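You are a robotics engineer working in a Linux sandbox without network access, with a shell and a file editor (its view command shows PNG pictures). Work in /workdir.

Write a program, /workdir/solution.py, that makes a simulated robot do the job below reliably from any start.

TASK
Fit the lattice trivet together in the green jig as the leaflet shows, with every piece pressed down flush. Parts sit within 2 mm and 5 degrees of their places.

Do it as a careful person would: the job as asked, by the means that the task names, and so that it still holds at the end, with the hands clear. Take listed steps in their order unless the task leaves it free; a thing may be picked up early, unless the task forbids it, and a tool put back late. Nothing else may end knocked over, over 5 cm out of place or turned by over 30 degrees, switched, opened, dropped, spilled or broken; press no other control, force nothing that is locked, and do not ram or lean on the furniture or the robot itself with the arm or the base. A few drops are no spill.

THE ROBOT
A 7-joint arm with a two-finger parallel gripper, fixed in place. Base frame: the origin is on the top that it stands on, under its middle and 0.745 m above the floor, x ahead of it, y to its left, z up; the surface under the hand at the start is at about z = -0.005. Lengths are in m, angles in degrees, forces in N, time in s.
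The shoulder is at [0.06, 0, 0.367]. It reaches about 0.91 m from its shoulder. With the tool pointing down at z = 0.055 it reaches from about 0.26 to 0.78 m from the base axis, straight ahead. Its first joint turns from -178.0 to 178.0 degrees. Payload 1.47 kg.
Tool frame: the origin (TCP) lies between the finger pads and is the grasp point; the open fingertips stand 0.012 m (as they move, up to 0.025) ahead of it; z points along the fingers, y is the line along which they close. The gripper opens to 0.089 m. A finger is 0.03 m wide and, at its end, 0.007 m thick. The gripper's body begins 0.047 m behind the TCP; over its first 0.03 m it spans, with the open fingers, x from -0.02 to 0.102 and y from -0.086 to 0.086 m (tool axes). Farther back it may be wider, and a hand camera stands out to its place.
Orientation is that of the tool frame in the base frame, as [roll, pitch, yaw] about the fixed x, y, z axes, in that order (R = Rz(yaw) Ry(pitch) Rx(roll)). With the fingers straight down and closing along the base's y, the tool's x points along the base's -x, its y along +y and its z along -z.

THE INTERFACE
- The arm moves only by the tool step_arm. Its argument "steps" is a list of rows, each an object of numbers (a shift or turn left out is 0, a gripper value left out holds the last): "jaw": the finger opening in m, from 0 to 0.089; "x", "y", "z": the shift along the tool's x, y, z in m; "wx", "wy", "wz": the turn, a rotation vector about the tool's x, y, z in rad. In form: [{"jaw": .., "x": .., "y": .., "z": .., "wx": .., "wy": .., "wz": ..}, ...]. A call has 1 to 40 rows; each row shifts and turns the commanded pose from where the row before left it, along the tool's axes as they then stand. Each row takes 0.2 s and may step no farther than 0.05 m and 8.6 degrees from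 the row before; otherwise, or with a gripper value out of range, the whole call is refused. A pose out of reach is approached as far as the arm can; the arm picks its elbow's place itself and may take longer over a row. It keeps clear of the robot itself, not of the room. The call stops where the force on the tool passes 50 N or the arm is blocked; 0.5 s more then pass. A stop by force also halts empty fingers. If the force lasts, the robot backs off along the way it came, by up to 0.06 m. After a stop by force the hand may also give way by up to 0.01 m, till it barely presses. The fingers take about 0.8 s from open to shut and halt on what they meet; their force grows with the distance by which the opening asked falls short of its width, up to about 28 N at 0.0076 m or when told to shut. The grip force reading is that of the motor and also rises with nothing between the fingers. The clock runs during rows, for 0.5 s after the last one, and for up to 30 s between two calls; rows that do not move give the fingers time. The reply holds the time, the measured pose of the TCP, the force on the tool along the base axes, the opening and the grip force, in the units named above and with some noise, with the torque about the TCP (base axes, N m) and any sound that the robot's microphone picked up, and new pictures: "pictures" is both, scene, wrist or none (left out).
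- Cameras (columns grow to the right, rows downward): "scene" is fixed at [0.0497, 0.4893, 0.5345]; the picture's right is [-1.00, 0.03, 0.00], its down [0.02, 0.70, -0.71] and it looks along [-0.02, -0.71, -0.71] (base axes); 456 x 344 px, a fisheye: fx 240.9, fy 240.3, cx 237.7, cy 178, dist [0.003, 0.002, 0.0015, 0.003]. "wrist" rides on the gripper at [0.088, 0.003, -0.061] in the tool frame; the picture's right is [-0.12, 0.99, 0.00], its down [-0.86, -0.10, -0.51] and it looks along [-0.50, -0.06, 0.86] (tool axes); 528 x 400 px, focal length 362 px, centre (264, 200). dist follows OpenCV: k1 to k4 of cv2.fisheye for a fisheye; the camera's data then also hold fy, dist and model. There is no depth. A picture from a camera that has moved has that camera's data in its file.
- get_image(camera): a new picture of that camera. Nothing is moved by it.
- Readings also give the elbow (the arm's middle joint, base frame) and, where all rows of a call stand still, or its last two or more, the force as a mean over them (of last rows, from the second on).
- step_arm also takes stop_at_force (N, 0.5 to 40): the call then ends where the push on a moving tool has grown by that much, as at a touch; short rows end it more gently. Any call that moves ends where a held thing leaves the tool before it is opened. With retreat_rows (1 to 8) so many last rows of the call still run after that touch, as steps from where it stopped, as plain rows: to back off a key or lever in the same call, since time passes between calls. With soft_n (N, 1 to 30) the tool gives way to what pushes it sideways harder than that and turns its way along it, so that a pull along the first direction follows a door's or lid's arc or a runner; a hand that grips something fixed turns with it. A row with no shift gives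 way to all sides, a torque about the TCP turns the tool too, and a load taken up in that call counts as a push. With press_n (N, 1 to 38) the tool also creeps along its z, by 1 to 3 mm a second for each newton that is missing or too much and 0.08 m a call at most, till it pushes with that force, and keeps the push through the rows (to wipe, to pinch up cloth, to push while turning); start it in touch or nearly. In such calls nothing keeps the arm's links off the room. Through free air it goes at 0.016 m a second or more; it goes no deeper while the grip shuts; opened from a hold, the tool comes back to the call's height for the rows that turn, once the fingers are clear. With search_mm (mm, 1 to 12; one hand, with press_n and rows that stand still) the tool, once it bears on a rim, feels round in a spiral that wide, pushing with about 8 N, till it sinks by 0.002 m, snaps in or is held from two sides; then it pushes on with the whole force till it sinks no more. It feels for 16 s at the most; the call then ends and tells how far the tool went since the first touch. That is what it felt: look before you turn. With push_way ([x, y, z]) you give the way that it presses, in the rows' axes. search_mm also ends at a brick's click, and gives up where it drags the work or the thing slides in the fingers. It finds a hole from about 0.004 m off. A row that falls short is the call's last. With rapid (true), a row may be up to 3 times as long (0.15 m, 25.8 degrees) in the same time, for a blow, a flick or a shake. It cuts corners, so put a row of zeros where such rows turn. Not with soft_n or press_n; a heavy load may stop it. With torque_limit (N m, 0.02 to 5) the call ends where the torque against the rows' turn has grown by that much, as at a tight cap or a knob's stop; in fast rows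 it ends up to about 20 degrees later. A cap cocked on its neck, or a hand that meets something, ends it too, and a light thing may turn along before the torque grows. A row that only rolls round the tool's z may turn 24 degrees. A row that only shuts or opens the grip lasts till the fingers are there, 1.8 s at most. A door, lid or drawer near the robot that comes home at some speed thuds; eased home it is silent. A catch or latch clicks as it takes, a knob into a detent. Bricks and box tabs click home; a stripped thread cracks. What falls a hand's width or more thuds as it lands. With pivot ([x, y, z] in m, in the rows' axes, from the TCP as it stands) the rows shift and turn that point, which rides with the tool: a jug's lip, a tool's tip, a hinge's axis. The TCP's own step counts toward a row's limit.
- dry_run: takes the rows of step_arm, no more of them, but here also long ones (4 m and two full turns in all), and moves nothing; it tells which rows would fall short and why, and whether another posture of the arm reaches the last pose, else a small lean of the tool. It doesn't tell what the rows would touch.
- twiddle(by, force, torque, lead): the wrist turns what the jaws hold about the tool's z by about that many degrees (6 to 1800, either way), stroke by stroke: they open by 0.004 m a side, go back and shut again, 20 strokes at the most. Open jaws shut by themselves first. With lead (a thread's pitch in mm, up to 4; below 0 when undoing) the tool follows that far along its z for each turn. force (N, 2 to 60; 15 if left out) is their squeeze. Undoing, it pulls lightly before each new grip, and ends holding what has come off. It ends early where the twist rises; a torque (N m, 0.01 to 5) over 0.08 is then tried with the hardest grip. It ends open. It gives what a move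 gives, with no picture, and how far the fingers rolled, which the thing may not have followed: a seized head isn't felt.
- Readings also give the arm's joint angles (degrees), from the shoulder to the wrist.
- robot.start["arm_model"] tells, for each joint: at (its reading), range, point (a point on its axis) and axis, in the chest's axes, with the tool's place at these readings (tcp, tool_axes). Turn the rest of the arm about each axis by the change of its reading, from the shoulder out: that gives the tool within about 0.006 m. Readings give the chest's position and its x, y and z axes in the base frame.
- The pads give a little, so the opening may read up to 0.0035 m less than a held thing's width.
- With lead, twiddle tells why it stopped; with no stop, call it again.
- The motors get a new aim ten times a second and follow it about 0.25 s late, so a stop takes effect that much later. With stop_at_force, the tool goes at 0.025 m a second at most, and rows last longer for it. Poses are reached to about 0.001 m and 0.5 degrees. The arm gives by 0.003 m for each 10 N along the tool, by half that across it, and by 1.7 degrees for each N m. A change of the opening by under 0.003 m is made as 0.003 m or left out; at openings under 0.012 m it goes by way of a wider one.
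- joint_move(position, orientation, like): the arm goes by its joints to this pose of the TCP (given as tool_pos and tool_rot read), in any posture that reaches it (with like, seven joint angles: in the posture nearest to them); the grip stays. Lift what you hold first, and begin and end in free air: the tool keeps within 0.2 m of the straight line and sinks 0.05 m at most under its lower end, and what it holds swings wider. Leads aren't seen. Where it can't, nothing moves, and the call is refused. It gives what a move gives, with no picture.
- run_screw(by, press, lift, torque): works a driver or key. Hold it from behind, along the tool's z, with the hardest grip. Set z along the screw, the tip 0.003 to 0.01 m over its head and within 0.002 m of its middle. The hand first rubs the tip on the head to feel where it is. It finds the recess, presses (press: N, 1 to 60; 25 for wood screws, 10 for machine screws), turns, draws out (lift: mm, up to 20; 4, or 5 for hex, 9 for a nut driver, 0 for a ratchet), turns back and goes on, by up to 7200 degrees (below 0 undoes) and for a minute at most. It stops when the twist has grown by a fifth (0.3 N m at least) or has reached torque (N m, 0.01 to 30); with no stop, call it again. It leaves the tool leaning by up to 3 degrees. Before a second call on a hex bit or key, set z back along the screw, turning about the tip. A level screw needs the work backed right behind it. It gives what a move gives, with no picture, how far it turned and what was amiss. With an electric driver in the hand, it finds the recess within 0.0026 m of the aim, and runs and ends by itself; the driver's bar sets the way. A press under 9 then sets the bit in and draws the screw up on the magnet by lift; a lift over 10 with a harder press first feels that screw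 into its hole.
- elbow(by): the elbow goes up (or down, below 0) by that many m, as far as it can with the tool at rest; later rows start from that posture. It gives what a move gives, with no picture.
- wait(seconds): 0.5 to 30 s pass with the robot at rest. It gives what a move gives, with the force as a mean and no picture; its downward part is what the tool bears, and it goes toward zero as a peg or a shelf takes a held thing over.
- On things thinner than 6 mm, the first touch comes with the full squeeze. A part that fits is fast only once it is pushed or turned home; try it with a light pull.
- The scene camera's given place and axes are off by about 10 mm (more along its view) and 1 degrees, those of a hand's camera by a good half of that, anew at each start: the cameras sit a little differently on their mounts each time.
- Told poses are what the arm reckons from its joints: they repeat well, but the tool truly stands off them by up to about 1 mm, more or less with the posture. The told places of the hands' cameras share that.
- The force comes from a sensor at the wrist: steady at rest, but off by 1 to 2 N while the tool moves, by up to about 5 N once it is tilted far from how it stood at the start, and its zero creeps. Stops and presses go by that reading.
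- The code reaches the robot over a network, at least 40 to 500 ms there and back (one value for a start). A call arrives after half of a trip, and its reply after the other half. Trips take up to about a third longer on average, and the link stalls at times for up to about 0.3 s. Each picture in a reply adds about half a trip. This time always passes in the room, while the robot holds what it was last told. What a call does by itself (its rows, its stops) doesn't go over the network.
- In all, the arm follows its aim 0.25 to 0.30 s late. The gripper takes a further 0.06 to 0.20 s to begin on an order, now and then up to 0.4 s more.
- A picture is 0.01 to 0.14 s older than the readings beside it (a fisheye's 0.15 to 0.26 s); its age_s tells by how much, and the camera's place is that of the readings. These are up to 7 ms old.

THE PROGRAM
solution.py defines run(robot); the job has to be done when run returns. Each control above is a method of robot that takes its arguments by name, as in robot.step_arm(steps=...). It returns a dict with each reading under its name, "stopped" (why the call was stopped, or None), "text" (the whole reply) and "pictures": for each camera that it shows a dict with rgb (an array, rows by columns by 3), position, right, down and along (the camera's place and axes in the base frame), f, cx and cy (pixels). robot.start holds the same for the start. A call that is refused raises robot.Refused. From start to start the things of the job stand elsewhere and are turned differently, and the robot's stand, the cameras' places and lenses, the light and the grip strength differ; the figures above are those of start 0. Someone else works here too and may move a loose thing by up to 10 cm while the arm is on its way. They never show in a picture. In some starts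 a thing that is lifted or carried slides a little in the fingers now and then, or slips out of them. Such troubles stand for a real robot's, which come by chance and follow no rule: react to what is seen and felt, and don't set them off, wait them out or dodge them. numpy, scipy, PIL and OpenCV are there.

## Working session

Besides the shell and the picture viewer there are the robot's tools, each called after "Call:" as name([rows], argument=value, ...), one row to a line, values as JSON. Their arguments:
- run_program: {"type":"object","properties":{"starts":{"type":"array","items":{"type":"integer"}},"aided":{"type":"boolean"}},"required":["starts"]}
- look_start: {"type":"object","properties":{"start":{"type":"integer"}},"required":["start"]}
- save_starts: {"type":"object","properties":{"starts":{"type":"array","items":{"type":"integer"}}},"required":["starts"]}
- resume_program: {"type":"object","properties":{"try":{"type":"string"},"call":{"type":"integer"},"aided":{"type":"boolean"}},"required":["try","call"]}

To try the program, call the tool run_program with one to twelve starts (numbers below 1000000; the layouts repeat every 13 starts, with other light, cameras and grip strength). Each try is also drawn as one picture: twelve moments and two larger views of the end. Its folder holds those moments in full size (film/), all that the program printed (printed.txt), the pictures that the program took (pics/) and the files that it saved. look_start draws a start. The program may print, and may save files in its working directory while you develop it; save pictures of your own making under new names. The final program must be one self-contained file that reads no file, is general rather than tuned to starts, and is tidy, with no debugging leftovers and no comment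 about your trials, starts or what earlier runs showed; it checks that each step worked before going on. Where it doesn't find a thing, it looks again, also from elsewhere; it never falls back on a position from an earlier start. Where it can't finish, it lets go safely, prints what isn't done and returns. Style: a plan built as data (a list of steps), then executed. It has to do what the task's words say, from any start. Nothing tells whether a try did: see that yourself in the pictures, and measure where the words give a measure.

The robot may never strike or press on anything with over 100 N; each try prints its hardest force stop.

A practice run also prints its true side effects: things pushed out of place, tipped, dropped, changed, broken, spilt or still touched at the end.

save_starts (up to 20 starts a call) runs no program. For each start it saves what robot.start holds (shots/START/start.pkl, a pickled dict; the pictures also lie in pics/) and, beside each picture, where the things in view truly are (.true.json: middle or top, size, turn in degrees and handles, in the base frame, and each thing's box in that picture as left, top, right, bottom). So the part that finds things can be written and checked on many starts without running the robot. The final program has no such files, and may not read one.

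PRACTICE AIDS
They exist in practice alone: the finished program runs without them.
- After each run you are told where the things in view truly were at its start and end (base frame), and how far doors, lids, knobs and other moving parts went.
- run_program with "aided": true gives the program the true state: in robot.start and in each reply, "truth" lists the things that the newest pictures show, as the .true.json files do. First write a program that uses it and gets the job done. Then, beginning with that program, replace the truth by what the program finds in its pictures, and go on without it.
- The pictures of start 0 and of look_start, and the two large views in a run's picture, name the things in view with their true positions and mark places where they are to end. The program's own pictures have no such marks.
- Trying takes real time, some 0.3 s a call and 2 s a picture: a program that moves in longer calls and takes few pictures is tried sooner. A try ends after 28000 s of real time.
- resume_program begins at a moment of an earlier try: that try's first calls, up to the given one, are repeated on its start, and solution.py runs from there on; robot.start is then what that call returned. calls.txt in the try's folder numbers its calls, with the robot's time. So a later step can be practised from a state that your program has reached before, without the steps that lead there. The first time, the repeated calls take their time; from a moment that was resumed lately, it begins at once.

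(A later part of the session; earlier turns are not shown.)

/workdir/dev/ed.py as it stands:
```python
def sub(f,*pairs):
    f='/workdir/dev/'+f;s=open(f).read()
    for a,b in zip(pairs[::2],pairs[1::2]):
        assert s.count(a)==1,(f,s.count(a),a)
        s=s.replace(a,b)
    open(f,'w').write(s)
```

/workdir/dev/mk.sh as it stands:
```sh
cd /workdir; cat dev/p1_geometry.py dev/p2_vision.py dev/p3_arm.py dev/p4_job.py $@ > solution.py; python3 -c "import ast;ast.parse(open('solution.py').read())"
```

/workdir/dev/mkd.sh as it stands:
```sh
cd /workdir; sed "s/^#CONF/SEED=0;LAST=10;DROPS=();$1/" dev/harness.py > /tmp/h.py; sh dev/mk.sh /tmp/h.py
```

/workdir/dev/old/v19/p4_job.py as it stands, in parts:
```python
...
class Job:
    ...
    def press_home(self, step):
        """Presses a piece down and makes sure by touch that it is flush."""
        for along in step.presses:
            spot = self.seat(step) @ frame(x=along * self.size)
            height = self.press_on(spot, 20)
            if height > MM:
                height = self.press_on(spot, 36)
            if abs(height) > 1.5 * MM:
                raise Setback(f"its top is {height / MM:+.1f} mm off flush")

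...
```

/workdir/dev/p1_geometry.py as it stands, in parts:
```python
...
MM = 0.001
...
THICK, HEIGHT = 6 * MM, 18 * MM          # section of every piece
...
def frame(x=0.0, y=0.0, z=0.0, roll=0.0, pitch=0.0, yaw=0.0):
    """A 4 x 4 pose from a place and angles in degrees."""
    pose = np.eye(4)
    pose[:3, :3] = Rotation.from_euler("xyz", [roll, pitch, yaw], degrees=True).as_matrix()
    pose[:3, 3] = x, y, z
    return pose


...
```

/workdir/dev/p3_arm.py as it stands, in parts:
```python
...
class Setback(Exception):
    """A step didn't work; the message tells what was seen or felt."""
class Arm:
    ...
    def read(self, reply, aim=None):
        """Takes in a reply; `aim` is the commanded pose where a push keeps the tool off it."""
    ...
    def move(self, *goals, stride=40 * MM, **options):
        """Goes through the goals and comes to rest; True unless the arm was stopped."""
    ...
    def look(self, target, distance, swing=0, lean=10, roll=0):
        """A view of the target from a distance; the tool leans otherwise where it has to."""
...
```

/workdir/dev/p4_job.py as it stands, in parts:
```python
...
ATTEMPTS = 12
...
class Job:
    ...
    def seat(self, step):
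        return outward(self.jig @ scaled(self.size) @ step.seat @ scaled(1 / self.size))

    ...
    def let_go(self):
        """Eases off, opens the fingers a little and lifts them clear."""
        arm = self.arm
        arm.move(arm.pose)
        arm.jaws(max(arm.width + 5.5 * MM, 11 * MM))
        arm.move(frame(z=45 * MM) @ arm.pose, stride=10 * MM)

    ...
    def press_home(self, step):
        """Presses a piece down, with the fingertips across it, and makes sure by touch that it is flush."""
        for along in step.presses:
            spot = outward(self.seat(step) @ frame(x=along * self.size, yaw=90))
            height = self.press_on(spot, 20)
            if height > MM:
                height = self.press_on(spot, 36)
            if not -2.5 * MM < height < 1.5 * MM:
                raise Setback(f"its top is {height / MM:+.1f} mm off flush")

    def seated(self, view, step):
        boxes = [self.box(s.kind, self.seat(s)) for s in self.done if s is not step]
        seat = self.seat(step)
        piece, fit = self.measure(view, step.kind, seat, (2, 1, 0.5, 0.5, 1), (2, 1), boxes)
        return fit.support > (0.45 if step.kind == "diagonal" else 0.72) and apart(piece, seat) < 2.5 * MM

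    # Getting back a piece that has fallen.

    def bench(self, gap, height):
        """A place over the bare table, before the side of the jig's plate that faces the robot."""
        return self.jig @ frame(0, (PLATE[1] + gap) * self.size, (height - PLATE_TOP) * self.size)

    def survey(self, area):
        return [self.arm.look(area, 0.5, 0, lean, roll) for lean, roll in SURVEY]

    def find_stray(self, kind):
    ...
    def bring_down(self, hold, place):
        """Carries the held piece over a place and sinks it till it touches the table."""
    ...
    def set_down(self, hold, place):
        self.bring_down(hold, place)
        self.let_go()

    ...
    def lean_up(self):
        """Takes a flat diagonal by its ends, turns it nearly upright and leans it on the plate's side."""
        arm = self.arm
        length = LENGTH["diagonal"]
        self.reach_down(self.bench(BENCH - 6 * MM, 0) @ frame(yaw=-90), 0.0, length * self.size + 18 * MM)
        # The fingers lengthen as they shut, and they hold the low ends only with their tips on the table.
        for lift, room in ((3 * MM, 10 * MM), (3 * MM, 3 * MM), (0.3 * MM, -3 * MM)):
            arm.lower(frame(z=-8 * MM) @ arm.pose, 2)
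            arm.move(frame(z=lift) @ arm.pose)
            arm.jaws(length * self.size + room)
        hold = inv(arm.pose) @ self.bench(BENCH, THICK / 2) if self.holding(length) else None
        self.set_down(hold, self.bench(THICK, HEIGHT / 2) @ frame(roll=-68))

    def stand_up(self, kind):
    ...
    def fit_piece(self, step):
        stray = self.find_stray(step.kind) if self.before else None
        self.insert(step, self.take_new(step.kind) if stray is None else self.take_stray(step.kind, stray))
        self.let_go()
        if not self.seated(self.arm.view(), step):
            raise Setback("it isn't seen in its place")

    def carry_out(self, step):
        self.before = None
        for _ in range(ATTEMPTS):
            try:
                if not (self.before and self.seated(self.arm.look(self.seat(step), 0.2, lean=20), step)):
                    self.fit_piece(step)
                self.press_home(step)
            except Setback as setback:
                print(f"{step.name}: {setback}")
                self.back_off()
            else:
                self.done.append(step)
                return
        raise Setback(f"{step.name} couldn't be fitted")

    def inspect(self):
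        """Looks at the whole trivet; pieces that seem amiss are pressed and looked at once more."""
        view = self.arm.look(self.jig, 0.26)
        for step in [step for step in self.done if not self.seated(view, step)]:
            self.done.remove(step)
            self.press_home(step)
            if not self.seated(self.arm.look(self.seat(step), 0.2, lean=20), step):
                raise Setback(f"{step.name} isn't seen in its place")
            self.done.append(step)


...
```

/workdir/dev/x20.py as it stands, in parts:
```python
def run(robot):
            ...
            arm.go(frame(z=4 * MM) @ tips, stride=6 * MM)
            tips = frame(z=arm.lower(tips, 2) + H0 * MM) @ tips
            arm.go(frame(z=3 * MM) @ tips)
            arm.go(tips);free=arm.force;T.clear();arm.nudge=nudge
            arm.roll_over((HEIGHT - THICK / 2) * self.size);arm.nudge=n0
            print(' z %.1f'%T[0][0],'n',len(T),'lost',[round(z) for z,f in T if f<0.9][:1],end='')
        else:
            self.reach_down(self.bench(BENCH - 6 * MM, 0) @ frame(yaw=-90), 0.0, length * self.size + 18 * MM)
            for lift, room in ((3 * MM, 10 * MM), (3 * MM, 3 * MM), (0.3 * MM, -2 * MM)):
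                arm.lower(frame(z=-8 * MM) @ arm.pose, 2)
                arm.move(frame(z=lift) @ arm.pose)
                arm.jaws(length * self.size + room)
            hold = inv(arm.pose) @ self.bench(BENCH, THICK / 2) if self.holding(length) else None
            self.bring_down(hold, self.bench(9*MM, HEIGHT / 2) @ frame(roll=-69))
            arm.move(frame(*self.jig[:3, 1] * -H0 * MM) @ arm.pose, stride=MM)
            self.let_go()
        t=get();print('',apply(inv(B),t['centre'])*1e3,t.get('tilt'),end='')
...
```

```bash
cd /workdir && grep -n "=====" runs/062_start206/out.txt; awk '/===== diagonal 1/,/===== diagonal 2/' runs/062_start206/out.txt | tail -22 | cut -c1-200; awk '/===== diagonal 4/,0' runs/062_start206/out.txt | tail -52 | cut -c1-200
```

```text
18:===== short strip 1 call 32
40:===== short strip 2 call 92
60:===== short strip 3 call 146
79:===== long strip 1 call 201
108:===== long strip 2 call 286
128:===== long strip 3 call 349
147:===== diagonal 1 call 413
165:===== diagonal 2 call 458
230:===== diagonal 3 call 667
291:===== diagonal 4 call 850
===== diagonal 1 call 413
 view 52 call 419 t 563.0 [-15.3, 25.0, -2.9, 83.1, 1.0, 51.9, 0.9]
 view 53 call 423 t 568.4 [-66.0, 28.9, 10.3, 102.9, -8.0, 39.0, 6.5]
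  measure upright diagonal [-1.3   0.51  0.09  0.   -0.2 ] sup 1.00 ends 1.00 n 76 TRUE [ 0.6  1.9 -0.6] yaw -1 tilt 0
  measure upright diagonal [ 0.13  0.06  0.06  0.   -0.65] sup 1.00 ends 1.00 n 76 TRUE [ 0.6  1.2 -0.6] yaw -0 tilt 0
  measure upright diagonal [-0.14 -0.21  0.01  0.   -0.28] sup 1.00 ends 1.00 n 76 TRUE [-0.3  0.6 -0.5] yaw -1 tilt 0
 view 54 call 428 t 574.0 [-8.3, -28.6, 8.8, 147.7, -44.1, 53.6, 60.2]
 view 55 call 432 t 579.6 [-88.3, -34.7, 5.2, 149.8, 49.9, 58.7, -58.7]
 view 56 call 436 t 584.5 [-39.9, 26.1, -1.1, 73.5, 0.6, 80.3, 1.3]
 view 57 call 440 t 590.6 [-52.4, 15.0, -4.5, 145.7, 3.4, 19.6, -67.6]
  measure hover diagonal [ 0.97  1.27  0.04  0.   -0.33] sup 0.97 ends 1.00 n 76 TRUE [-0.3  0.6 -0.7] yaw -0 tilt 0
  hold [-0.49  0.   16.26] [180.    0.1   0. ] w 0.0061 27.0 call 443
   INJECT 0.8970065779686676 call 444
diagonal 1: the arm stopped: injected drop
 view 58 call 453 t 613.7 [-59.9, 25.9, 21.1, 126.5, -37.8, 11.5, 29.8]
  measure seated diagonal [-0.04 -0.63 -0.1  -0.07  1.27] sup 0.63 ends 0.56 n 76 TRUE [-3.6 -0.2  7.5] yaw 5 tilt 46
  pressF 20 [-2.3  3.  19.9]
  press 20 -2.1 call 458
===== diagonal 2 call 458
===== diagonal 4 call 850
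 view 87 call 855 t 1181.8 [-56.2, 3.5, -3.2, 139.2, 0.2, 27.3, 1.6]
  measure upright diagonal [ 0.81  0.6   0.06  0.   -0.56] sup 1.00 ends 1.00 n 76 TRUE [ 0.1 -0.3 -0.6] yaw -0 tilt 0
 view 88 call 859 t 1186.5 [-28.0, -24.7, 20.0, 144.5, -40.8, 47.0, 55.5]
 view 89 call 863 t 1191.9 [-71.6, -29.3, -7.4, 147.0, 44.1, 48.6, -52.1]
 view 90 call 867 t 1197.0 [-43.6, 35.1, -0.3, 59.3, 0.0, 85.5, 1.9]
 view 91 call 871 t 1203.1 [-62.4, 25.6, 0.3, 127.7, -0.1, 27.0, -69.3]
  measure hover diagonal [ 0.17 -0.04  0.1   0.    0.27] sup 0.89 ends 0.88 n 76 TRUE [-0.1 -0.2 -0.7] yaw -1 tilt 0
  hold [ 0.25  0.   16.54] [180.   -0.1   0. ] w 0.0065 27.5 call 874
   INJECT 0.9617483121812558 call 875
diagonal 4: the arm stopped: injected drop
 view 92 call 884 t 1225.7 [-61.9, 15.9, 20.5, 141.7, -44.6, 4.7, 36.7]
  measure seated diagonal [ 0.49 -0.17 -0.34 -0.05  0.03] sup 0.92 ends 0.62 n 76 TRUE [-0.1  0.  -0.2] yaw 0 tilt 0
  pressF 20 [-2.5  1.2 18.5]
  press 20 -0.0 call 889
 view 93 call 894 t 1241.0 [-16.4, 21.5, -18.8, 118.9, 12.3, 31.2, -7.1]
  measure seated short [ 0.15  0.75 -0.18 -0.36  0.18] sup 1.00 ends 1.00 n 112 TRUE [-0.9 -1.1 -0.4] yaw 0 tilt 0
  measure seated short [ 0.46  0.73  0.41 -0.24  0.11] sup 0.90 ends 0.88 n 112 TRUE [-0.9 -0.8 -1. ] yaw 0 tilt 0
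  measure seated short [ 0.13  0.52 -0.05 -0.45  0.05] sup 0.96 ends 0.94 n 112 TRUE [-0.3 -0.2 -0.5] yaw 0 tilt 0
  measure seated long [ 0.66 -0.31 -0.18 -0.43 -0.04] sup 0.94 ends 1.00 n 124 TRUE [-0.9 -0.3 -0.4] yaw 0 tilt 0
  measure seated long [ 0.82 -0.06 -0.41 -0.33 -0.08] sup 0.91 ends 1.00 n 124 TRUE [-1.2  0.1 -0.2] yaw -1 tilt 0
  measure seated long [ 0.71 -0.07 -0.32 -0.48 -0.17] sup 0.97 ends 1.00 n 124 TRUE [-0.6 -0.2 -0.2] yaw -1 tilt 0
  measure seated diagonal [ 0.31 -0.87 -0.05 -0.05  0.98] sup 0.16 ends 0.50 n 76 TRUE [-6.1 -0.4  4.5] yaw 3 tilt 83
  measure seated diagonal [ 1.18  0.38 -0.24 -0.35 -0.55] sup 0.92 ends 0.62 n 76 TRUE [-0.6  0.  -0.3] yaw -0 tilt 0
  measure seated diagonal [ 0.93 -0.11 -0.21 -0.24  0.31] sup 0.89 ends 0.50 n 76 TRUE [-0.8  0.1 -0.4] yaw -0 tilt 180
  measure seated diagonal [ 0.55 -0.27 -0.27 -0.02 -0.38] sup 0.93 ends 0.75 n 76 TRUE [-0.2  0.1 -0.3] yaw -0 tilt 0
  pressF 20 [-1.3  0.9 17.4]
  press 20 -1.7 call 899
 view 94 call 905 t 1257.5 [-52.6, 24.7, 14.5, 127.5, -28.4, 9.6, 23.2]
  measure seated diagonal [ 0.08 -1.06 -0.05 -0.02  0.42] sup 0.16 ends 0.50 n 76 TRUE [-5.7  1.1  4.5] yaw 2 tilt 89
Stopped: diagonal 1 isn't seen in its place. Not done: diagonal 1.
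END short strip 1 TRUE [ 0.4  0.5 -0.6] yaw 0 tilt 0
END short strip 2 TRUE [ 0.6 -0.1 -0.6] yaw 0 tilt 0
END short strip 3 TRUE [ 0.9  0.2 -0.6] yaw 0 tilt 0
END long strip 1 TRUE [-0.   0.4 -0.6] yaw 0 tilt 2
END long strip 2 TRUE [ 0.7 -0.1 -0.6] yaw 0 tilt 0
END long strip 3 TRUE [ 0.2 -0.2 -0.6] yaw 0 tilt 0
END diagonal 1 TRUE [-5.6  0.   4.4] yaw 2 tilt 89
END diagonal 2 TRUE [ 0.6  0.4 -0.6] yaw 0 tilt 0
END diagonal 3 TRUE [ 0.2 -0.1 -0.6] yaw 0 tilt 180
END diagonal 4 TRUE [ 0.4 -0.2 -0.6] yaw -1 tilt 0
cpu 22.892935491
```

```bash
cd /workdir && grep -h "measure seated diagonal" runs/05*/out.txt runs/06*/out.txt | python3 -c "
import sys,re
import numpy as np
R=[]
for l in sys.stdin:
    m=re.search(r'sup ([\d.]+) ends ([\d.]+) n (\d+) TRUE \[(.*)\] yaw (\S+) tilt (\S+)',l)
    if m:
        e=np.abs(np.array(m[4].split(),float)).max()
        R.append((float(m[1]),float(m[2]),int(m[3]),e,m[6]))
g=[r for r in R if r[3]<2]; b=[r for r in R if r[3]>=2]
print(len(g),np.percentile([r[0] for r in g],[0,1,5,25,50]),np.percentile([r[1] for r in g],[0,1,5,25,50]))
print(sorted(g)[:15])
print(sorted(b)[::-1][:15])
"; grep -h "^  press 20" runs/05[5-9]*/out.txt runs/062*/out.txt | awk '{print $3}' | sort -n | uniq -c | tr '\n' ';'
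```

```text
106 [0.56   0.5705 0.6425 0.7525 0.875 ] [0.38  0.5   0.5   0.705 0.76 ]
[(0.56, 0.88, 66, np.float64(1.9), '180'), (0.57, 0.38, 61, np.float64(0.4), '180'), (0.58, 0.75, 67, np.float64(1.3), '180'), (0.59, 0.75, 66, np.float64(1.3), '0'), (0.61, 0.75, 67, np.float64(1.4), '0'), (0.64, 0.88, 58, np.float64(1.8), '0'), (0.65, 0.75, 68, np.float64(0.9), '180'), (0.65, 1.0, 68, np.float64(0.6), '0'), (0.66, 0.88, 67, np.float64(0.9), '0'), (0.67, 0.88, 60, np.float64(1.9), '0'), (0.69, 0.88, 61, np.float64(1.8), '0'), (0.7, 0.88, 76, np.float64(0.4), '180'), (0.71, 0.77, 69, np.float64(1.3), '0'), (0.72, 0.62, 67, np.float64(1.5), '0'), (0.73, 0.88, 67, np.float64(1.3), '180')]
[(1.0, 1.0, 76, np.float64(8.6), '20'), (0.96, 0.88, 76, np.float64(2.3), '0'), (0.96, 0.81, 76, np.float64(2.0), '0'), (0.93, 0.69, 76, np.float64(2.3), '0'), (0.89, 0.81, 76, np.float64(2.0), '0'), (0.8, 0.69, 76, np.float64(2.6), '0'), (0.76, 1.0, 67, np.float64(2.2), '0'), (0.74, 0.88, 66, np.float64(2.5), '0'), (0.7, 0.62, 67, np.float64(2.0), '0'), (0.67, 0.88, 60, np.float64(2.3), '180'), (0.66, 0.75, 59, np.float64(2.5), '0'), (0.63, 1.0, 60, np.float64(2.0), '0'), (0.63, 0.75, 67, np.float64(2.3), '0'), (0.63, 0.56, 76, np.float64(7.5), '46'), (0.62, 1.0, 66, np.float64(2.3), '0')]
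      1 -2.1;      1 -1.7;      3 -0.6;      7 -0.5;     17 -0.4;     25 -0.3;     26 -0.2;     50 -0.1;     11 -0.0;     19 0.0;     15 0.1;      3 0.2;      1 5.0;      1 7.8;
```

```bash
cd /workdir && cp dev/p4_job.py dev/old/p4_061.py && python3 - <<'E'
exec(open('/workdir/dev/ed.py').read())
sub('p4_job.py',
'(0.3 * MM, -3 * MM)):','(0.3 * MM, -2 * MM)):',
'''        self.set_down(hold, self.bench(THICK, HEIGHT / 2) @ frame(roll=-68))
''','''        self.bring_down(hold, self.bench(9 * MM, HEIGHT / 2) @ frame(roll=-69))
        arm.move(frame(*self.jig[:3, 1] * -7 * MM) @ arm.pose, stride=MM)
        self.let_go()
''',
'if not -2.5 * MM < height < 1.5 * MM:','if abs(height) > 1.5 * MM:',
'''    # Getting back a piece that has fallen.
''','''    def seen_seated(self, step):
        return self.seated(self.arm.look(self.seat(step), 0.2, lean=20), step)

    # Getting back a piece that has fallen.
''',
'''        for _ in range(ATTEMPTS):
            try:
                if not (self.before and self.seated(self.arm.look(self.seat(step), 0.2, lean=20), step)):
                    self.fit_piece(step)
                self.press_home(step)
''','''        for attempt in range(ATTEMPTS):
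            try:
                if not (self.before and self.seen_seated(step)):
                    self.fit_piece(step)
                self.press_home(step)
                if attempt and not self.seen_seated(step):
                    raise Setback("it isn't seen in its place after the press")
''',
'''            if not self.seated(self.arm.look(self.seat(step), 0.2, lean=20), step):
                raise Setback(f"{step.name} isn't''','''            if not self.seen_seated(step):
                raise Setback(f"{step.name} isn't''')
E
sh dev/mkd.sh "LAST=10;DROPS=(6,7,8,9);SEED=4"; cat dev/p2_vision.py
```

```text
# ---------------------------------------------------------------- pictures

def told_pose(picture):
    pose = np.eye(4)
    pose[:3] = np.transpose([picture[key] for key in ("right", "down", "along", "position")])
    return pose


class View:
    """A picture of the hand camera, with the camera's and the tool's pose."""

    def __init__(self, picture, width, mount, mount_error):
        self.rgb = picture["rgb"].astype(np.float32)
        self.focal = picture["f"]
        self.middle = np.array([picture["cx"], picture["cy"]]) - 0.5
        self.told = told_pose(picture)
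        self.camera = self.told @ mount_error
        self.tool = self.told @ inv(mount)
        self.fingers = [(self.tool @ frame(y=side * (width / 2 + 11 * MM), z=TIP - 38 * MM),
                         (FINGER + 2 * MM, 12.5 * MM, 40 * MM)) for side in (-1, 1)]

    def pixels(self, seen):
        """The pixels of points given in the camera's frame."""
        return self.middle + self.focal * seen[..., :2] / np.maximum(seen[..., 2:], 1e-4)

    def project(self, points):
        return self.pixels(apply(inv(self.camera), points))

    def shows(self, pixels, border=4):
        return ((pixels > border) & (pixels < 2 * self.middle - border)).all(-1)

    def colours(self, pixels):
        """The colours at a two-dimensional array of pixels."""
        return cv2.remap(self.rgb, pixels.astype(np.float32), None, cv2.INTER_LINEAR,
                         borderMode=cv2.BORDER_REPLICATE)


class Plan:
    """A view redrawn as a map of a level plane round `centre`, in log colours."""

    def __init__(self, view, centre, half, cell):
        steps = np.arange(-half, half, cell)
        x, y = np.meshgrid(steps, steps)
        self.cell = cell
        self.points = np.stack([x, y, 0 * x], -1) + centre[:3, 3]
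        pixels = view.project(self.points)
        behind = hidden(view.camera[:3, 3], self.points.reshape(-1, 3), view.fingers)
        self.valid = view.shows(pixels, 0) & ~behind.reshape(x.shape)
        self.log = np.log(cv2.GaussianBlur(view.colours(pixels), (0, 0), 0.7) + 8)

    def stencil(self, half, yaw):
        """The distances along and across a turned template, for each of its cells."""
        steps = np.arange(-int(half / self.cell), int(half / self.cell) + 1) * self.cell
        u, v = np.meshgrid(steps, steps)
        c, s = np.cos(np.radians(yaw)), np.sin(np.radians(yaw))
        return abs(u * c + v * s), abs(v * c - u * s)

    def ridges(self, image, width):
        """How far things narrower than `width` rise over their surroundings."""
        disc = cv2.getStructuringElement(cv2.MORPH_ELLIPSE, (int(width / self.cell) | 1,) * 2)
        return cv2.morphologyEx(image, cv2.MORPH_TOPHAT, disc)


def spot_jig(view):
    """The best match for the green plate with its pale frame: (score, pose, size)."""
    plan = Plan(view, frame(*view.camera[:2, 3], PLATE_TOP), 0.56, 4 * MM)
    green = plan.log[..., 1] - plan.log[..., 0]
    green[~plan.valid] = np.median(green[plan.valid])
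    best = (-1.0, None, None)
    for size, yaw in product((0.88, 0.94, 1.0, 1.06, 1.12), range(0, 180, 5)):
        x, y = plan.stencil(0.17 * size, yaw)
        field_, ring, plate, window = [(x < a * size) & (y < b * size) for a, b in (
            (PITCH + SLOT,) * 2, OUTER, PLATE, np.add(PLATE, 12 * MM))]
        window = window.astype(np.float32) / window.sum()
        pattern = field_ | plate & ~ring
        share = (pattern * window).sum()
        spread = cv2.filter2D(green ** 2, -1, window) - cv2.filter2D(green, -1, window) ** 2
        score = cv2.filter2D(green, -1, (pattern - share) * window)
        score /= np.sqrt((spread + 1e-3) * share * (1 - share))
        at = np.unravel_index(score.argmax(), score.shape)
        if score[at] > best[0]:
            best = (score[at], frame(*plan.points[at], yaw=yaw) @ frame(z=-SHOULDER), size)
    return best


# Weights of the log colours in which a piece stands out: strips are dark red, diagonals pale.
DARK_RED, PALE = np.float32([7.0, -9.4, 1.4]), np.float32([0.0, 2.0, 0.0])
STANDS_OUT = {"short": DARK_RED, "long": DARK_RED, "diagonal": PALE}


def spot_pieces(view, kind, size, around, half):
    """Rough poses of bars like a `kind` of piece whose tops are level with `around`."""
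    sunk = 0 if kind == "diagonal" else HEIGHT / 3
    plan = Plan(view, frame(z=-sunk) @ around, half, 1.5 * MM)
    bars = np.clip(plan.ridges(plan.log @ STANDS_OUT[kind], 28 * MM) - 0.4, 0, 1)
    bars = cv2.GaussianBlur(bars * plan.valid, (0, 0), 0.8)
    end = LENGTH[kind] * size / 2
    yaws, scores = np.arange(0, 180, 2), []
    for yaw in yaws:
        x, y = plan.stencil(end + 22 * MM, yaw)
        body, line = x < end, np.exp(-(y / (3.5 * MM)) ** 2)
        tips = line * (abs(x - end) < 14 * MM)
        parts = ((body * line, 0.6), (body * tips, 0.6), (~body * tips, -0.6),
                 (body & (abs(y - 16 * MM) < 3 * MM), -1.0))
        scores.append(cv2.filter2D(bars, -1, sum(w * part / part.sum() for part, w in parts)))
    turn, score = np.argmax(scores, 0), np.max(scores, 0)
    found = []
    while len(found) < 10 and score.max() > 0.62:
        at = np.unravel_index(score.argmax(), score.shape)
        pose = frame(*plan.points[at], yaw=yaws[turn[at]]) @ frame(z=sunk)
        found.append((score[at], pose))
        local = abs(apply(inv(pose), plan.points))
        score[(local[..., 0] < end) & (local[..., 1] < 15 * MM)] = 0
    return found


def notched_side(view, kind, size, face):
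    """Toward which side, +1 or -1 in y, the notches of a strip open that lies flat near `face`."""
    length, width = round(LENGTH[kind] / MM), round(HEIGHT / MM)
    x, y = np.meshgrid(np.arange(length + 30) - length / 2 - 14.5, np.arange(width + 16) - width / 2 - 7.5)
    points = apply(face @ scaled(size * MM), np.stack([x, y, 0 * x], -1))
    red = np.log(view.colours(view.project(points)) + 8) @ DARK_RED
    x, y = x[4:-4, 11:-11], y[4:-4, 11:-11]
    body = (abs(x) < length / 2) & (abs(y) < width / 2)
    notches = abs(wrap(x * MM, PITCH)) < THICK / 2
    scores = {side: cv2.matchTemplate(red, np.float32(body & ~(notches & (side * y > 0))),
                                      cv2.TM_CCOEFF_NORMED).max() for side in (-1, 1)}
    side = max(scores, key=scores.get)
    return side if scores[side] > 0.6 else None


def arrivals(before, after, colour, level):
    """A map of the pixels of `after` where something of a colour has come to since `before`."""
    rows, columns = np.indices(after.rgb.shape[:2])
    rays = np.dstack([(np.dstack([columns, rows]) - after.middle) / after.focal, 0 * rows + 1])
    rays, eye = rays @ after.camera[:3, :3].T, after.camera[:3, 3]
    pixels = before.project(eye + rays * (level - eye[2]) / rays[..., 2:])
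    old, new = [np.log(cv2.GaussianBlur(rgb, (0, 0), 1.0) + 8) for rgb in (before.colours(pixels), after.rgb)]
    change = np.clip(100 * (new - old) + 128, 0, 255).astype(np.uint8)
    change = norm(change - cv2.medianBlur(change, 61).astype(np.float32), axis=2) / 100
    shade = (new - colour).mean(2)
    tint = norm(new - colour - shade[..., None], axis=2)
    alike = np.exp(-(tint / 0.2) ** 2 - (shade / 0.9) ** 4)
    found = np.float32(np.clip(change / 0.04 - 1, 0, 1) * alike * before.shows(pixels, 0))
    return cv2.morphologyEx(found, cv2.MORPH_OPEN, np.ones((3, 3)))


def spot_stray(pairs, colour, length, table):
    """The middle and axis of a piece that lies somewhere new in pairs of views (before, after)."""
    steps, heights = np.arange(-0.3, 0.3, 2 * MM), np.arange(0, 46 * MM, 2 * MM)
    points = np.stack(np.meshgrid(steps, steps, heights), -1) + table[:3, 3]
    room = np.zeros(points.shape[:3])
    for before, after in pairs:
        found = cv2.GaussianBlur(arrivals(before, after, colour, table[2, 3] + HEIGHT), (0, 0), 3.5)
        pixels = np.float32(after.project(points)).reshape(len(steps), -1, 2)
        room += cv2.remap(found, pixels, None, cv2.INTER_LINEAR).reshape(room.shape) / len(pairs)
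    best = room.max(2) * (np.hypot(steps, steps[:, None]) < 0.28)
    count, labels = cv2.connectedComponents(np.uint8(best > max(0.15, 0.6 * best.max())))
    for label in sorted(range(1, count), key=lambda label: -best[labels == label].sum()):
        blob = labels == label
        ridge, weights = points[blob, room.argmax(2)[blob]], best[blob] ** 4
        middle = np.average(ridge, 0, weights)
        offsets = (ridge - middle)[:, :2]
        way = np.linalg.eigh(offsets.T * weights @ offsets)[1][:, 1]
        if 0.55 < np.ptp(offsets @ way) / length < 1.5:
            slope = np.polyfit(offsets @ way, ridge[:, 2], 1, w=np.sqrt(weights))[0]
            return outward(frame(*middle, 0, *np.degrees([-np.arctan(slope), np.arctan2(way[1], way[0])])))
    return None


# ---------------------------------------------------------------- fitting outlines to edges

def outline(edges, z, spacing):
    """Points and outward normals along edges (from, to), mirrored into all four quadrants.

    The solid lies to the left of each edge."""
    points, normals = [], []
    for (a, b), flip in product(np.array(edges, float), product((1, -1), repeat=2)):
        count = max(2, round(norm(b - a) / spacing))
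        way = (b - a) / norm(b - a)
        for share in np.arange(1, count + 1) / (count + 1):
            points.append([*(a + share * (b - a)) * flip, z])
            normals.append([way[1] * flip[0], -way[0] * flip[1], 0.0])
    return np.array(points), np.array(normals)


def jig_outline():
    """Where the jig's pale wood borders on its green plate."""
    edges, near, far = [], PITCH - SLOT, PITCH + SLOT
    for order in (1, -1):
        (a, b), (c, d) = INNER[::order], OUTER[::order]
        side = [((c, 0), (c, d)), ((far, near), (far, SLOT)), ((far, b), (far, far)),
                ((far, SLOT), (a, SLOT)), ((a, near), (far, near)), ((a, far), (a, near))]
        edges += [(p[::order], q[::order])[::order] for p, q in side]
    return outline(edges, SHOULDER, 3.5 * MM)


def piece_outline(kind, notched):
    """The rim of a piece's top face; a piece's frame lies in the middle of that face."""
    end, side = LENGTH[kind] / 2, THICK / 2
    if kind == "diagonal":
        tip = [((end - a, a), (end - b, b)) for a, b in ((0, side / 2), (side / 2, side))]
        return outline(tip + [((end - side, side), (0, side))], -BEVEL, 2 * MM)
    spans = [(NOTCH, PITCH - NOTCH), (PITCH + NOTCH, end)] if notched else [(0, end)]
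    edges = []
    for a, b in spans:
        edges += [((b, -side / 3), (b, side)), ((b, side), (a, side))]
        edges += [((a, side), (a, -side / 3))] if a else []
    return outline(edges, 0, 3 * MM)


OUTLINE = {"jig": jig_outline(),
           **{kind: piece_outline(kind, kind == "short") for kind in LENGTH},
           **{"held " + kind: piece_outline(kind, False) for kind in LENGTH}}


@dataclass
class Marks:
    """The edge found in a picture near each visible point of an outline."""
    points: np.ndarray
    outward: np.ndarray
    pixels: np.ndarray
    across: np.ndarray
    found: np.ndarray

    def errors(self, view, seen):
        """The distance in pixels from each point, posed in the camera's frame, to its edge."""
        miss = ((view.pixels(apply(seen, self.points)) - self.pixels) * self.across).sum(1)
        return np.where(self.found, miss, 9.0)


def find_edges(view, kind, seen, reach, boxes):
    """Looks for an outline's edges up to `reach` from where the pose `seen` puts them."""
    points, outward = OUTLINE[kind]
    if kind.startswith("held"):
        # In free air the silhouette is clearest: the foot of every face that shows.
        shown = ((inv(seen)[:3, 3] - points) * outward).sum(1, keepdims=True) > 0
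        points = np.where(shown, points * [1, 1, -1] - [0, 0, HEIGHT], points)
    at = view.pixels(apply(seen, points))
    keep = view.shows(at) & ~hidden(view.camera[:3, 3], apply(view.camera @ seen, points),
                                    view.fingers + list(boxes))
    if kind == "jig":
        # Only where the foot of the chamfer is itself the border to the green.
        ray = points - inv(seen)[:3, 3]
        slope = (ray * outward).sum(1) / -ray[:, 2]
        keep &= (slope < 0.9) & (slope > (-0.08 if reach < 2 * MM else -1.0))
    points, outward, at = points[keep], outward[keep], at[keep]
    if not keep.any():
        return Marks(points, outward, at, at, keep[keep])
    along = view.pixels(apply(seen, points + MM * np.cross(outward, [0, 0, 1]))) - at
    along /= norm(along, axis=1, keepdims=True)
    across = along[:, ::-1] * [1, -1]
    span = ((view.pixels(apply(seen, points + reach * outward)) - at) * across).sum(1, keepdims=True)
    across, span = across * np.sign(span), np.clip(abs(span), 1.5, 40)
    steps = np.arange(-span.max() - 4, span.max() + 4, 0.5)
    line = at[:, None] + steps[:, None] * across[:, None]
    profile = np.mean([view.colours(line + k * along[:, None]) for k in (-1, 0, 1)], 0)
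    rise = gaussian_filter1d(profile, 1.4, axis=1, order=1)
    level = gaussian_filter1d(profile, 3, axis=1).mean(2) + 15
    strength = -rise[..., 0] if kind == "jig" else norm(rise, axis=2)
    peaks = (strength >= np.roll(strength, 1, 1)) & (strength > np.roll(strength, -1, 1))
    peaks = strength * (peaks & (abs(steps) < span) & (strength > 0.035 * level))
    # The innermost clear edge is the top's; side faces and shadows lie beyond it.
    clear = {"short": 0.25, "long": 0.25, "diagonal": 0.6}.get(kind, 1.0)
    best = (peaks >= clear * peaks.max(1, keepdims=True)).argmax(1)
    a, b, c = [strength[np.arange(len(at)), best + k] for k in (-1, 0, 1)]
    shift = steps[best] + 0.25 * (a - c) / np.minimum(a - 2 * b + c, -1e-6)
    return Marks(points, outward, at + shift[:, None] * across, across, peaks.any(1))


@dataclass
class Fit:
    values: np.ndarray      # the fitted numbers
    support: float          # the share of the visible outline that lies on edges
    ends: float             # the same for the edges that run across the thing's length
    count: int              # how many points of the outline were visible


def fit_outlines(sights, poses, spread, reaches, boxes=()):
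    """Fits numbers, expected within `spread` of zero, so that outlines lie on edges.

    `sights` lists (view, kind), and poses(numbers) gives the pose of each in its camera's frame."""
    spread = np.array(spread, float)
    x = np.zeros(len(spread))
    for reach in reaches:
        marks = [find_edges(view, kind, seen, reach * MM, boxes)
                 for (view, kind), seen in zip(sights, poses(x * spread))]
        soft = max(0.35, 0.4 * reach)

        def errors(x):
            return np.concatenate([m.errors(view, seen)
                                   for m, (view, _), seen in zip(marks, sights, poses(x * spread))])

        def cost(x):
            miss = errors(x) / soft
            return np.r_[np.sign(miss) * np.sqrt(np.log1p(miss ** 2)), x]

        x = least_squares(cost, x, max_nfev=12).x
    good = abs(errors(x)) < 1.0
    crosswise = np.concatenate([abs(m.outward[:, 0]) > 0.5 for m in marks])
    return Fit(x * spread, good.sum() / max(len(good), 1),
               good[crosswise].sum() / max(crosswise.sum(), 1), len(good))


def calibrate(views, jig, size, mount_error, height_doubt=10 * MM):
    """Refines the jig's pose and size and the error of the camera's told place, all together."""
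    def unpack(v):
        return jig @ frame(*v[:3], yaw=v[3]), size + v[4], mount_error @ frame(*v[5:11])

    def poses(v):
        pose, grown, error = unpack(v)
        return [inv(view.told @ error @ frame(*slack)) @ pose @ scaled(grown)
                for view, slack in zip(views, v[11:].reshape(-1, 6))]

    spread = [10 * MM, 10 * MM, height_doubt, 3, 0.05] + [6 * MM] * 3 + [0.6] * 3
    spread += ([0.25 * MM] * 3 + [0.04] * 3) * len(views)
    fit = fit_outlines([(view, "jig") for view in views], poses, spread, (16, 10, 6, 3, 1.9, 1))
    return (*unpack(fit.values), fit.support)
```

Call:
run_program(starts=[206,207,212,213,214,215], aided=true)

```text
start 206: the program ran to its end; ended at 2218 s after 1536 calls; force stops 1, the hardest at 50 N; side effects: none; picture: runs/066_start206/film.png
truly, at the start (base frame, m): short trivet strip middle [0.69, -0.039, 0.015], turned 161.0 degrees; long trivet strip middle [0.732, -0.312, 0.015], turned 20.0 degrees; short trivet strip middle [0.675, -0.083, 0.015], turned 161.0 degrees; long trivet strip middle [0.748, -0.355, 0.015], turned 20.0 degrees; short trivet strip middle [0.652, -0.123, 0.015], turned 162.0 degrees; long trivet strip middle [0.764, -0.398, 0.015], turned 20.0 degrees; pale diagonal middle [0.263, -0.281, 0.015], turned 7.0 degrees; pale diagonal middle [0.269, -0.326, 0.015], turned 7.0 degrees; pale diagonal middle [0.275, -0.372, 0.015], turned 7.0 degrees; pale diagonal middle [0.28, -0.418, 0.015], turned 7.0 degrees; diagonal holder middle [0.272, -0.349, 0.004], turned -173.0 degrees; leaflet middle [0.469, -0.549, 0.123], turned -173.0 degrees; worn sleeve middle [0.059, -0.304, 0.032], turned -169.0 degrees; short strip holder middle [0.675, -0.083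, 0.004], turned 161.0 degrees
truly, at the end (base frame, m): short trivet strip middle [0.552, -0.315, 0.017], turned 97.0 degrees; long trivet strip middle [0.499, -0.322, 0.017], turned 7.0 degrees; short trivet strip middle [0.499, -0.321, 0.017], turned 97.0 degrees; long trivet strip middle [0.505, -0.374, 0.017], turned 6.0 degrees; short trivet strip middle [0.446, -0.327, 0.017], turned 97.0 degrees; long trivet strip middle [0.493, -0.269, 0.017], turned 7.0 degrees; pale diagonal middle [0.522, -0.292, 0.017], turned -39.0 degrees; pale diagonal middle [0.528, -0.345, 0.017], turned 51.0 degrees; pale diagonal middle [0.476, -0.351, 0.017], turned -38.0 degrees; pale diagonal middle [0.469, -0.298, 0.017], turned 52.0 degrees; leaflet middle [0.469, -0.549, 0.123], turned -173.0 degrees; long strip holder middle [0.741, -0.325, 0.004], turned -172.0 degrees; diagonal holder middle [0.272, -0.349, 0.004], turned -173.0 degrees; short strip holder middle [0.675, -0.083, 0.004], turned 161.0 degrees
diagonal 2: the fingers found no hold where the piece lay
diagonal 2: the piece couldn't be stood on edge
diagonal 2: the fingers found no hold where the piece lay
diagonal 4: its top is -1.9 mm off flush
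diagonal 4: the piece couldn't be stood on edge
diagonal 4: the fingers found no hold where the piece lay
The trivet is fitted together and pressed flush.

start 207: the program ran to its end; ended at 2000 s after 1135 calls; force stops 0; side effects: none; picture: runs/066_start207/film.png
truly, at the start (base frame, m): short trivet strip middle [0.745, 0.003, 0.013], turned 162.0 degrees; long trivet strip middle [0.743, -0.214, 0.013], turned 17.0 degrees; short trivet strip middle [0.731, -0.039, 0.013], turned 162.0 degrees; long trivet strip middle [0.756, -0.257, 0.013], turned 17.0 degrees; short trivet strip middle [0.717, -0.082, 0.013], turned 162.0 degrees; long trivet strip middle [0.769, -0.3, 0.013], turned 17.0 degrees; pale diagonal middle [0.285, -0.094, 0.013], turned -9.0 degrees; pale diagonal middle [0.277, -0.138, 0.013], turned -9.0 degrees; pale diagonal middle [0.27, -0.182, 0.013], turned -9.0 degrees; pale diagonal middle [0.263, -0.226, 0.013], turned -9.0 degrees; leaflet middle [0.45, -0.454, 0.124], turned -173.0 degrees; diagonal holder middle [0.274, -0.16, 0.002], turned 171.0 degrees
truly, at the end (base frame, m): short trivet strip middle [0.556, -0.239, 0.015], turned 95.0 degrees; long trivet strip middle [0.504, -0.244, 0.015], turned 5.0 degrees; short trivet strip middle [0.504, -0.244, 0.015], turned 95.0 degrees; long trivet strip middle [0.509, -0.295, 0.015], turned 5.0 degrees; short trivet strip middle [0.453, -0.249, 0.015], turned 95.0 degrees; long trivet strip middle [0.499, -0.193, 0.015], turned 5.0 degrees; pale diagonal middle [0.533, -0.267, 0.015], turned 50.0 degrees; pale diagonal middle [0.528, -0.216, 0.015], turned -40.0 degrees; pale diagonal middle [0.481, -0.272, 0.015], turned -39.0 degrees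; pale diagonal middle [0.476, -0.221, 0.015], turned 50.0 degrees; leaflet middle [0.45, -0.454, 0.124], turned -173.0 degrees; long strip holder middle [0.756, -0.257, 0.002], turned -163.0 degrees; diagonal holder middle [0.274, -0.161, 0.002], turned 171.0 degrees; short strip holder middle [0.731, -0.04, 0.002], turned 162.0 degrees
The trivet is fitted together and pressed flush.

start 212: the program ran to its end; ended at 1707 s after 1257 calls; force stops 0; side effects: none; picture: runs/066_start212/film.png
truly, at the start (base frame, m): short trivet strip middle [0.163, 0.613, 0.017], turned -76.0 degrees; long trivet strip middle [0.406, 0.678, 0.017], turned 77.0 degrees; short trivet strip middle [0.205, 0.623, 0.017], turned -76.0 degrees; long trivet strip middle [0.448, 0.668, 0.017], turned 77.0 degrees; short trivet strip middle [0.247, 0.633, 0.017], turned -76.0 degrees; long trivet strip middle [0.49, 0.658, 0.017], turned 77.0 degrees; pale diagonal middle [0.188, 0.207, 0.017], turned 76.0 degrees; pale diagonal middle [0.23, 0.197, 0.017], turned 76.0 degrees; pale diagonal middle [0.272, 0.187, 0.017], turned 76.0 degrees; pale diagonal middle [0.314, 0.177, 0.017], turned 76.0 degrees; diagonal holder middle [0.251, 0.192, 0.007], turned -104.0 degrees; leaflet middle [0.576, 0.354, 0.122], turned -96.0 degrees; short strip holder middle [0.205, 0.623, 0.007], turned -76.0 degrees
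truly, at the end (base frame, m): short trivet strip middle [0.365, 0.355, 0.019], turned 177.0 degrees; long trivet strip middle [0.368, 0.405, 0.019], turned 87.0 degrees; short trivet strip middle [0.368, 0.405, 0.019], turned 177.0 degrees; long trivet strip middle [0.418, 0.402, 0.019], turned 87.0 degrees; short trivet strip middle [0.37, 0.455, 0.019], turned 177.0 degrees; long trivet strip middle [0.318, 0.407, 0.019], turned 87.0 degrees; pale diagonal middle [0.394, 0.429, 0.019], turned 132.0 degrees; pale diagonal middle [0.344, 0.431, 0.019], turned 42.0 degrees; pale diagonal middle [0.392, 0.379, 0.019], turned 43.0 degrees; pale diagonal middle [0.342, 0.381, 0.019], turned 133.0 degrees; leaflet middle [0.576, 0.354, 0.122], turned -96.0 degrees; diagonal holder middle [0.251, 0.192, 0.007], turned -103.0 degrees; short strip holder middle [0.204, 0.623, 0.007], turned -76.0 degrees; long strip holder middle [0.448, 0.668, 0.007], turned -103.0 degrees
diagonal 3: the piece isn't seen standing the right way up
The trivet is fitted together and pressed flush.

start 213: the program ran to its end; ended at 1659 s after 1186 calls; force stops 0; side effects: none; picture: runs/066_start213/film.png
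truly, at the start (base frame, m): short trivet strip middle [0.602, -0.087, 0.014], turned -157.0 degrees; long trivet strip middle [0.729, -0.268, 0.014], turned 3.0 degrees; short trivet strip middle [0.608, -0.131, 0.014], turned -157.0 degrees; long trivet strip middle [0.732, -0.311, 0.014], turned 3.0 degrees; short trivet strip middle [0.635, -0.165, 0.014], turned -157.0 degrees; long trivet strip middle [0.734, -0.353, 0.014], turned 3.0 degrees; pale diagonal middle [0.248, -0.259, 0.014], turned -4.0 degrees; pale diagonal middle [0.244, -0.301, 0.014], turned -4.0 degrees; pale diagonal middle [0.241, -0.344, 0.014], turned -4.0 degrees; pale diagonal middle [0.238, -0.386, 0.014], turned -4.0 degrees; diagonal holder middle [0.243, -0.323, 0.003], turned 176.0 degrees; worn sleeve middle [0.076, -0.309, 0.033], turned 175.0 degrees; leaflet middle [0.427, -0.55, 0.126], turned -177.0 degrees
truly, at the end (base frame, m): short trivet strip middle [0.449, -0.334, 0.015], turned 96.0 degrees; long trivet strip middle [0.498, -0.329, 0.015], turned 6.0 degrees; short trivet strip middle [0.498, -0.329, 0.015], turned 96.0 degrees; long trivet strip middle [0.504, -0.378, 0.015], turned 6.0 degrees; short trivet strip middle [0.547, -0.324, 0.015], turned 96.0 degrees; long trivet strip middle [0.493, -0.28, 0.015], turned 6.0 degrees; pale diagonal middle [0.486, -0.2, -0.002], turned 7.0 degrees; pale diagonal middle [0.244, -0.301, 0.014], turned -4.0 degrees; pale diagonal middle [0.241, -0.344, 0.014], turned -4.0 degrees; pale diagonal middle [0.238, -0.386, 0.014], turned -4.0 degrees; short strip holder middle [0.618, -0.126, 0.003], turned -157.0 degrees; long strip holder middle [0.732, -0.311, 0.003], turned -177.0 degrees; diagonal holder middle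 [0.243, -0.323, 0.003], turned 176.0 degrees; leaflet middle [0.427, -0.55, 0.126], turned -177.0 degrees; worn sleeve middle [0.076, -0.309, 0.033], turned 175.0 degrees
diagonal 1: the fingers didn't get hold of the piece
diagonal 1: the fingers didn't get hold of the piece
diagonal 1: the fingers didn't get hold of the piece
diagonal 1: the fingers didn't get hold of the piece
diagonal 1: the fingers didn't get hold of the piece
diagonal 1: the fingers didn't get hold of the piece
diagonal 1: the fingers didn't get hold of the piece
diagonal 1: the fingers didn't get hold of the piece
diagonal 1: the fingers didn't get hold of the piece
diagonal 1: the fingers didn't get hold of the piece
diagonal 1: the fingers didn't get hold of the piece
Stopped: diagonal 1 couldn't be fitted. Not done: diagonal 1, diagonal 2, diagonal 3, diagonal 4.

start 214: the program ran to its end; ended at 2746 s after 1540 calls; force stops 0; side effects: none; picture: runs/066_start214/film.png
truly, at the start (base frame, m): short trivet strip middle [0.594, -0.237, 0.012], turned -161.0 degrees; long trivet strip middle [0.656, -0.481, 0.012], turned -9.0 degrees; short trivet strip middle [0.609, -0.282, 0.012], turned -161.0 degrees; long trivet strip middle [0.648, -0.528, 0.012], turned -9.0 degrees; short trivet strip middle [0.625, -0.327, 0.012], turned -161.0 degrees; long trivet strip middle [0.64, -0.575, 0.012], turned -9.0 degrees; pale diagonal middle [0.188, -0.278, 0.012], turned 171.0 degrees; pale diagonal middle [0.182, -0.325, 0.012], turned -8.0 degrees; pale diagonal middle [0.176, -0.372, 0.012], turned -8.0 degrees; pale diagonal middle [0.169, -0.419, 0.012], turned -8.0 degrees; diagonal holder middle [0.179, -0.349, 0.0], turned 172.0 degrees; short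 strip holder middle [0.609, -0.282, 0.0], turned -161.0 degrees
truly, at the end (base frame, m): short trivet strip middle [0.313, -0.376, 0.014], turned 84.0 degrees; long trivet strip middle [0.367, -0.382, 0.014], turned -6.0 degrees; short trivet strip middle [0.368, -0.382, 0.014], turned 84.0 degrees; long trivet strip middle [0.362, -0.437, 0.014], turned -6.0 degrees; short trivet strip middle [0.422, -0.388, 0.014], turned 84.0 degrees; long trivet strip middle [0.373, -0.328, 0.014], turned -6.0 degrees; pale diagonal middle [0.236, -0.335, -0.005], turned 85.0 degrees; pale diagonal middle [0.392, -0.413, 0.014], turned -141.0 degrees; pale diagonal middle [0.398, -0.358, 0.014], turned -51.0 degrees; pale diagonal middle [0.337, -0.407, 0.014], turned -51.0 degrees
diagonal 1: the fingers found no hold where the piece lay
diagonal 1: its top is -18.6 mm off flush
diagonal 1: its top is -18.8 mm off flush
diagonal 1: its top is -18.7 mm off flush
diagonal 1: the fingers found no hold where the piece lay
diagonal 4: the camera couldn't be brought where it was needed
diagonal 4: the camera couldn't be brought where it was needed
diagonal 4: the camera couldn't be brought where it was needed
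diagonal 4: no such piece was found
diagonal 4: the camera couldn't be brought where it was needed
diagonal 4: no such piece was found
diagonal 4: no such piece was found
diagonal 4: the camera couldn't be brought where it was needed
diagonal 4: the camera couldn't be brought where it was needed
diagonal 4: no such piece was found
diagonal 4: no such piece was found
diagonal 4: the camera couldn't be brought where it was needed
Stopped: diagonal 4 couldn't be fitted. Not done: diagonal 4.

start 215: the program ran to its end; ended at 3440 s after 1972 calls; force stops 0; side effects: none; picture: runs/066_start215/film.png
truly, at the start (base frame, m): short trivet strip middle [0.572, 0.397, 0.011], turned -171.0 degrees; long trivet strip middle [0.816, 0.203, 0.011], turned 14.0 degrees; short trivet strip middle [0.578, 0.355, 0.011], turned -171.0 degrees; long trivet strip middle [0.826, 0.163, 0.011], turned 14.0 degrees; short trivet strip middle [0.584, 0.314, 0.011], turned -171.0 degrees; long trivet strip middle [0.837, 0.122, 0.011], turned 14.0 degrees; pale diagonal middle [0.318, 0.121, 0.011], turned 36.0 degrees; pale diagonal middle [0.342, 0.087, 0.011], turned 36.0 degrees; pale diagonal middle [0.367, 0.053, 0.011], turned 36.0 degrees; pale diagonal middle [0.391, 0.019, 0.011], turned 36.0 degrees; short strip holder middle [0.578, 0.355, 0.001], turned -171.0 degrees; diagonal holder middle [0.355, 0.07, 0.001], turned -144.0 degrees
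truly, at the end (base frame, m): short trivet strip middle [0.655, 0.099, 0.013], turned 130.0 degrees; long trivet strip middle [0.618, 0.068, 0.013], turned 40.0 degrees; short trivet strip middle [0.581, 0.037, 0.013], turned 130.0 degrees; long trivet strip middle [0.649, 0.031, 0.013], turned 40.0 degrees; short trivet strip middle [0.618, 0.068, 0.013], turned 130.0 degrees; long trivet strip middle [0.587, 0.105, 0.013], turned 40.0 degrees; pale diagonal middle [0.652, 0.065, 0.013], turned 85.0 degrees; pale diagonal middle [0.621, 0.103, 0.013], turned -6.0 degrees; pale diagonal middle [0.615, 0.034, 0.013], turned -5.0 degrees; pale diagonal middle [0.584, 0.072, 0.013], turned 84.0 degrees; leaflet middle [0.7, -0.143, 0.118], turned -144.0 degrees; diagonal holder middle [0.354, 0.07, 0.001], turned -145.0 degrees; long strip holder middle [0.826, 0.163, 0.001], turned -166.0 degrees; short strip holder middle [0.578, 0.355, 0.001], turned -171.0 degrees; worn sleeve middle [0.248, -0.13, 0.03], turned -167.0 degrees
short strip 3: its top is +3.4 mm off flush
diagonal 1: the piece couldn't be stood on edge
diagonal 1: the fingers found no hold where the piece lay
diagonal 1: the piece couldn't be stood on edge
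diagonal 1: the fingers found no hold where the piece lay
diagonal 1: the arm stopped: stopped in row 3: the held thing left the tool; the commanded pose is now the measured one
diagonal 1: the fingers didn't get hold of the piece
diagonal 1: the fingers found no hold where the piece lay
diagonal 3: the piece couldn't be stood on edge
diagonal 3: the fingers found no hold where the piece lay
diagonal 3: the piece couldn't be stood on edge
diagonal 3: the fingers found no hold where the piece lay
The trivet is fitted together and pressed flush.
```

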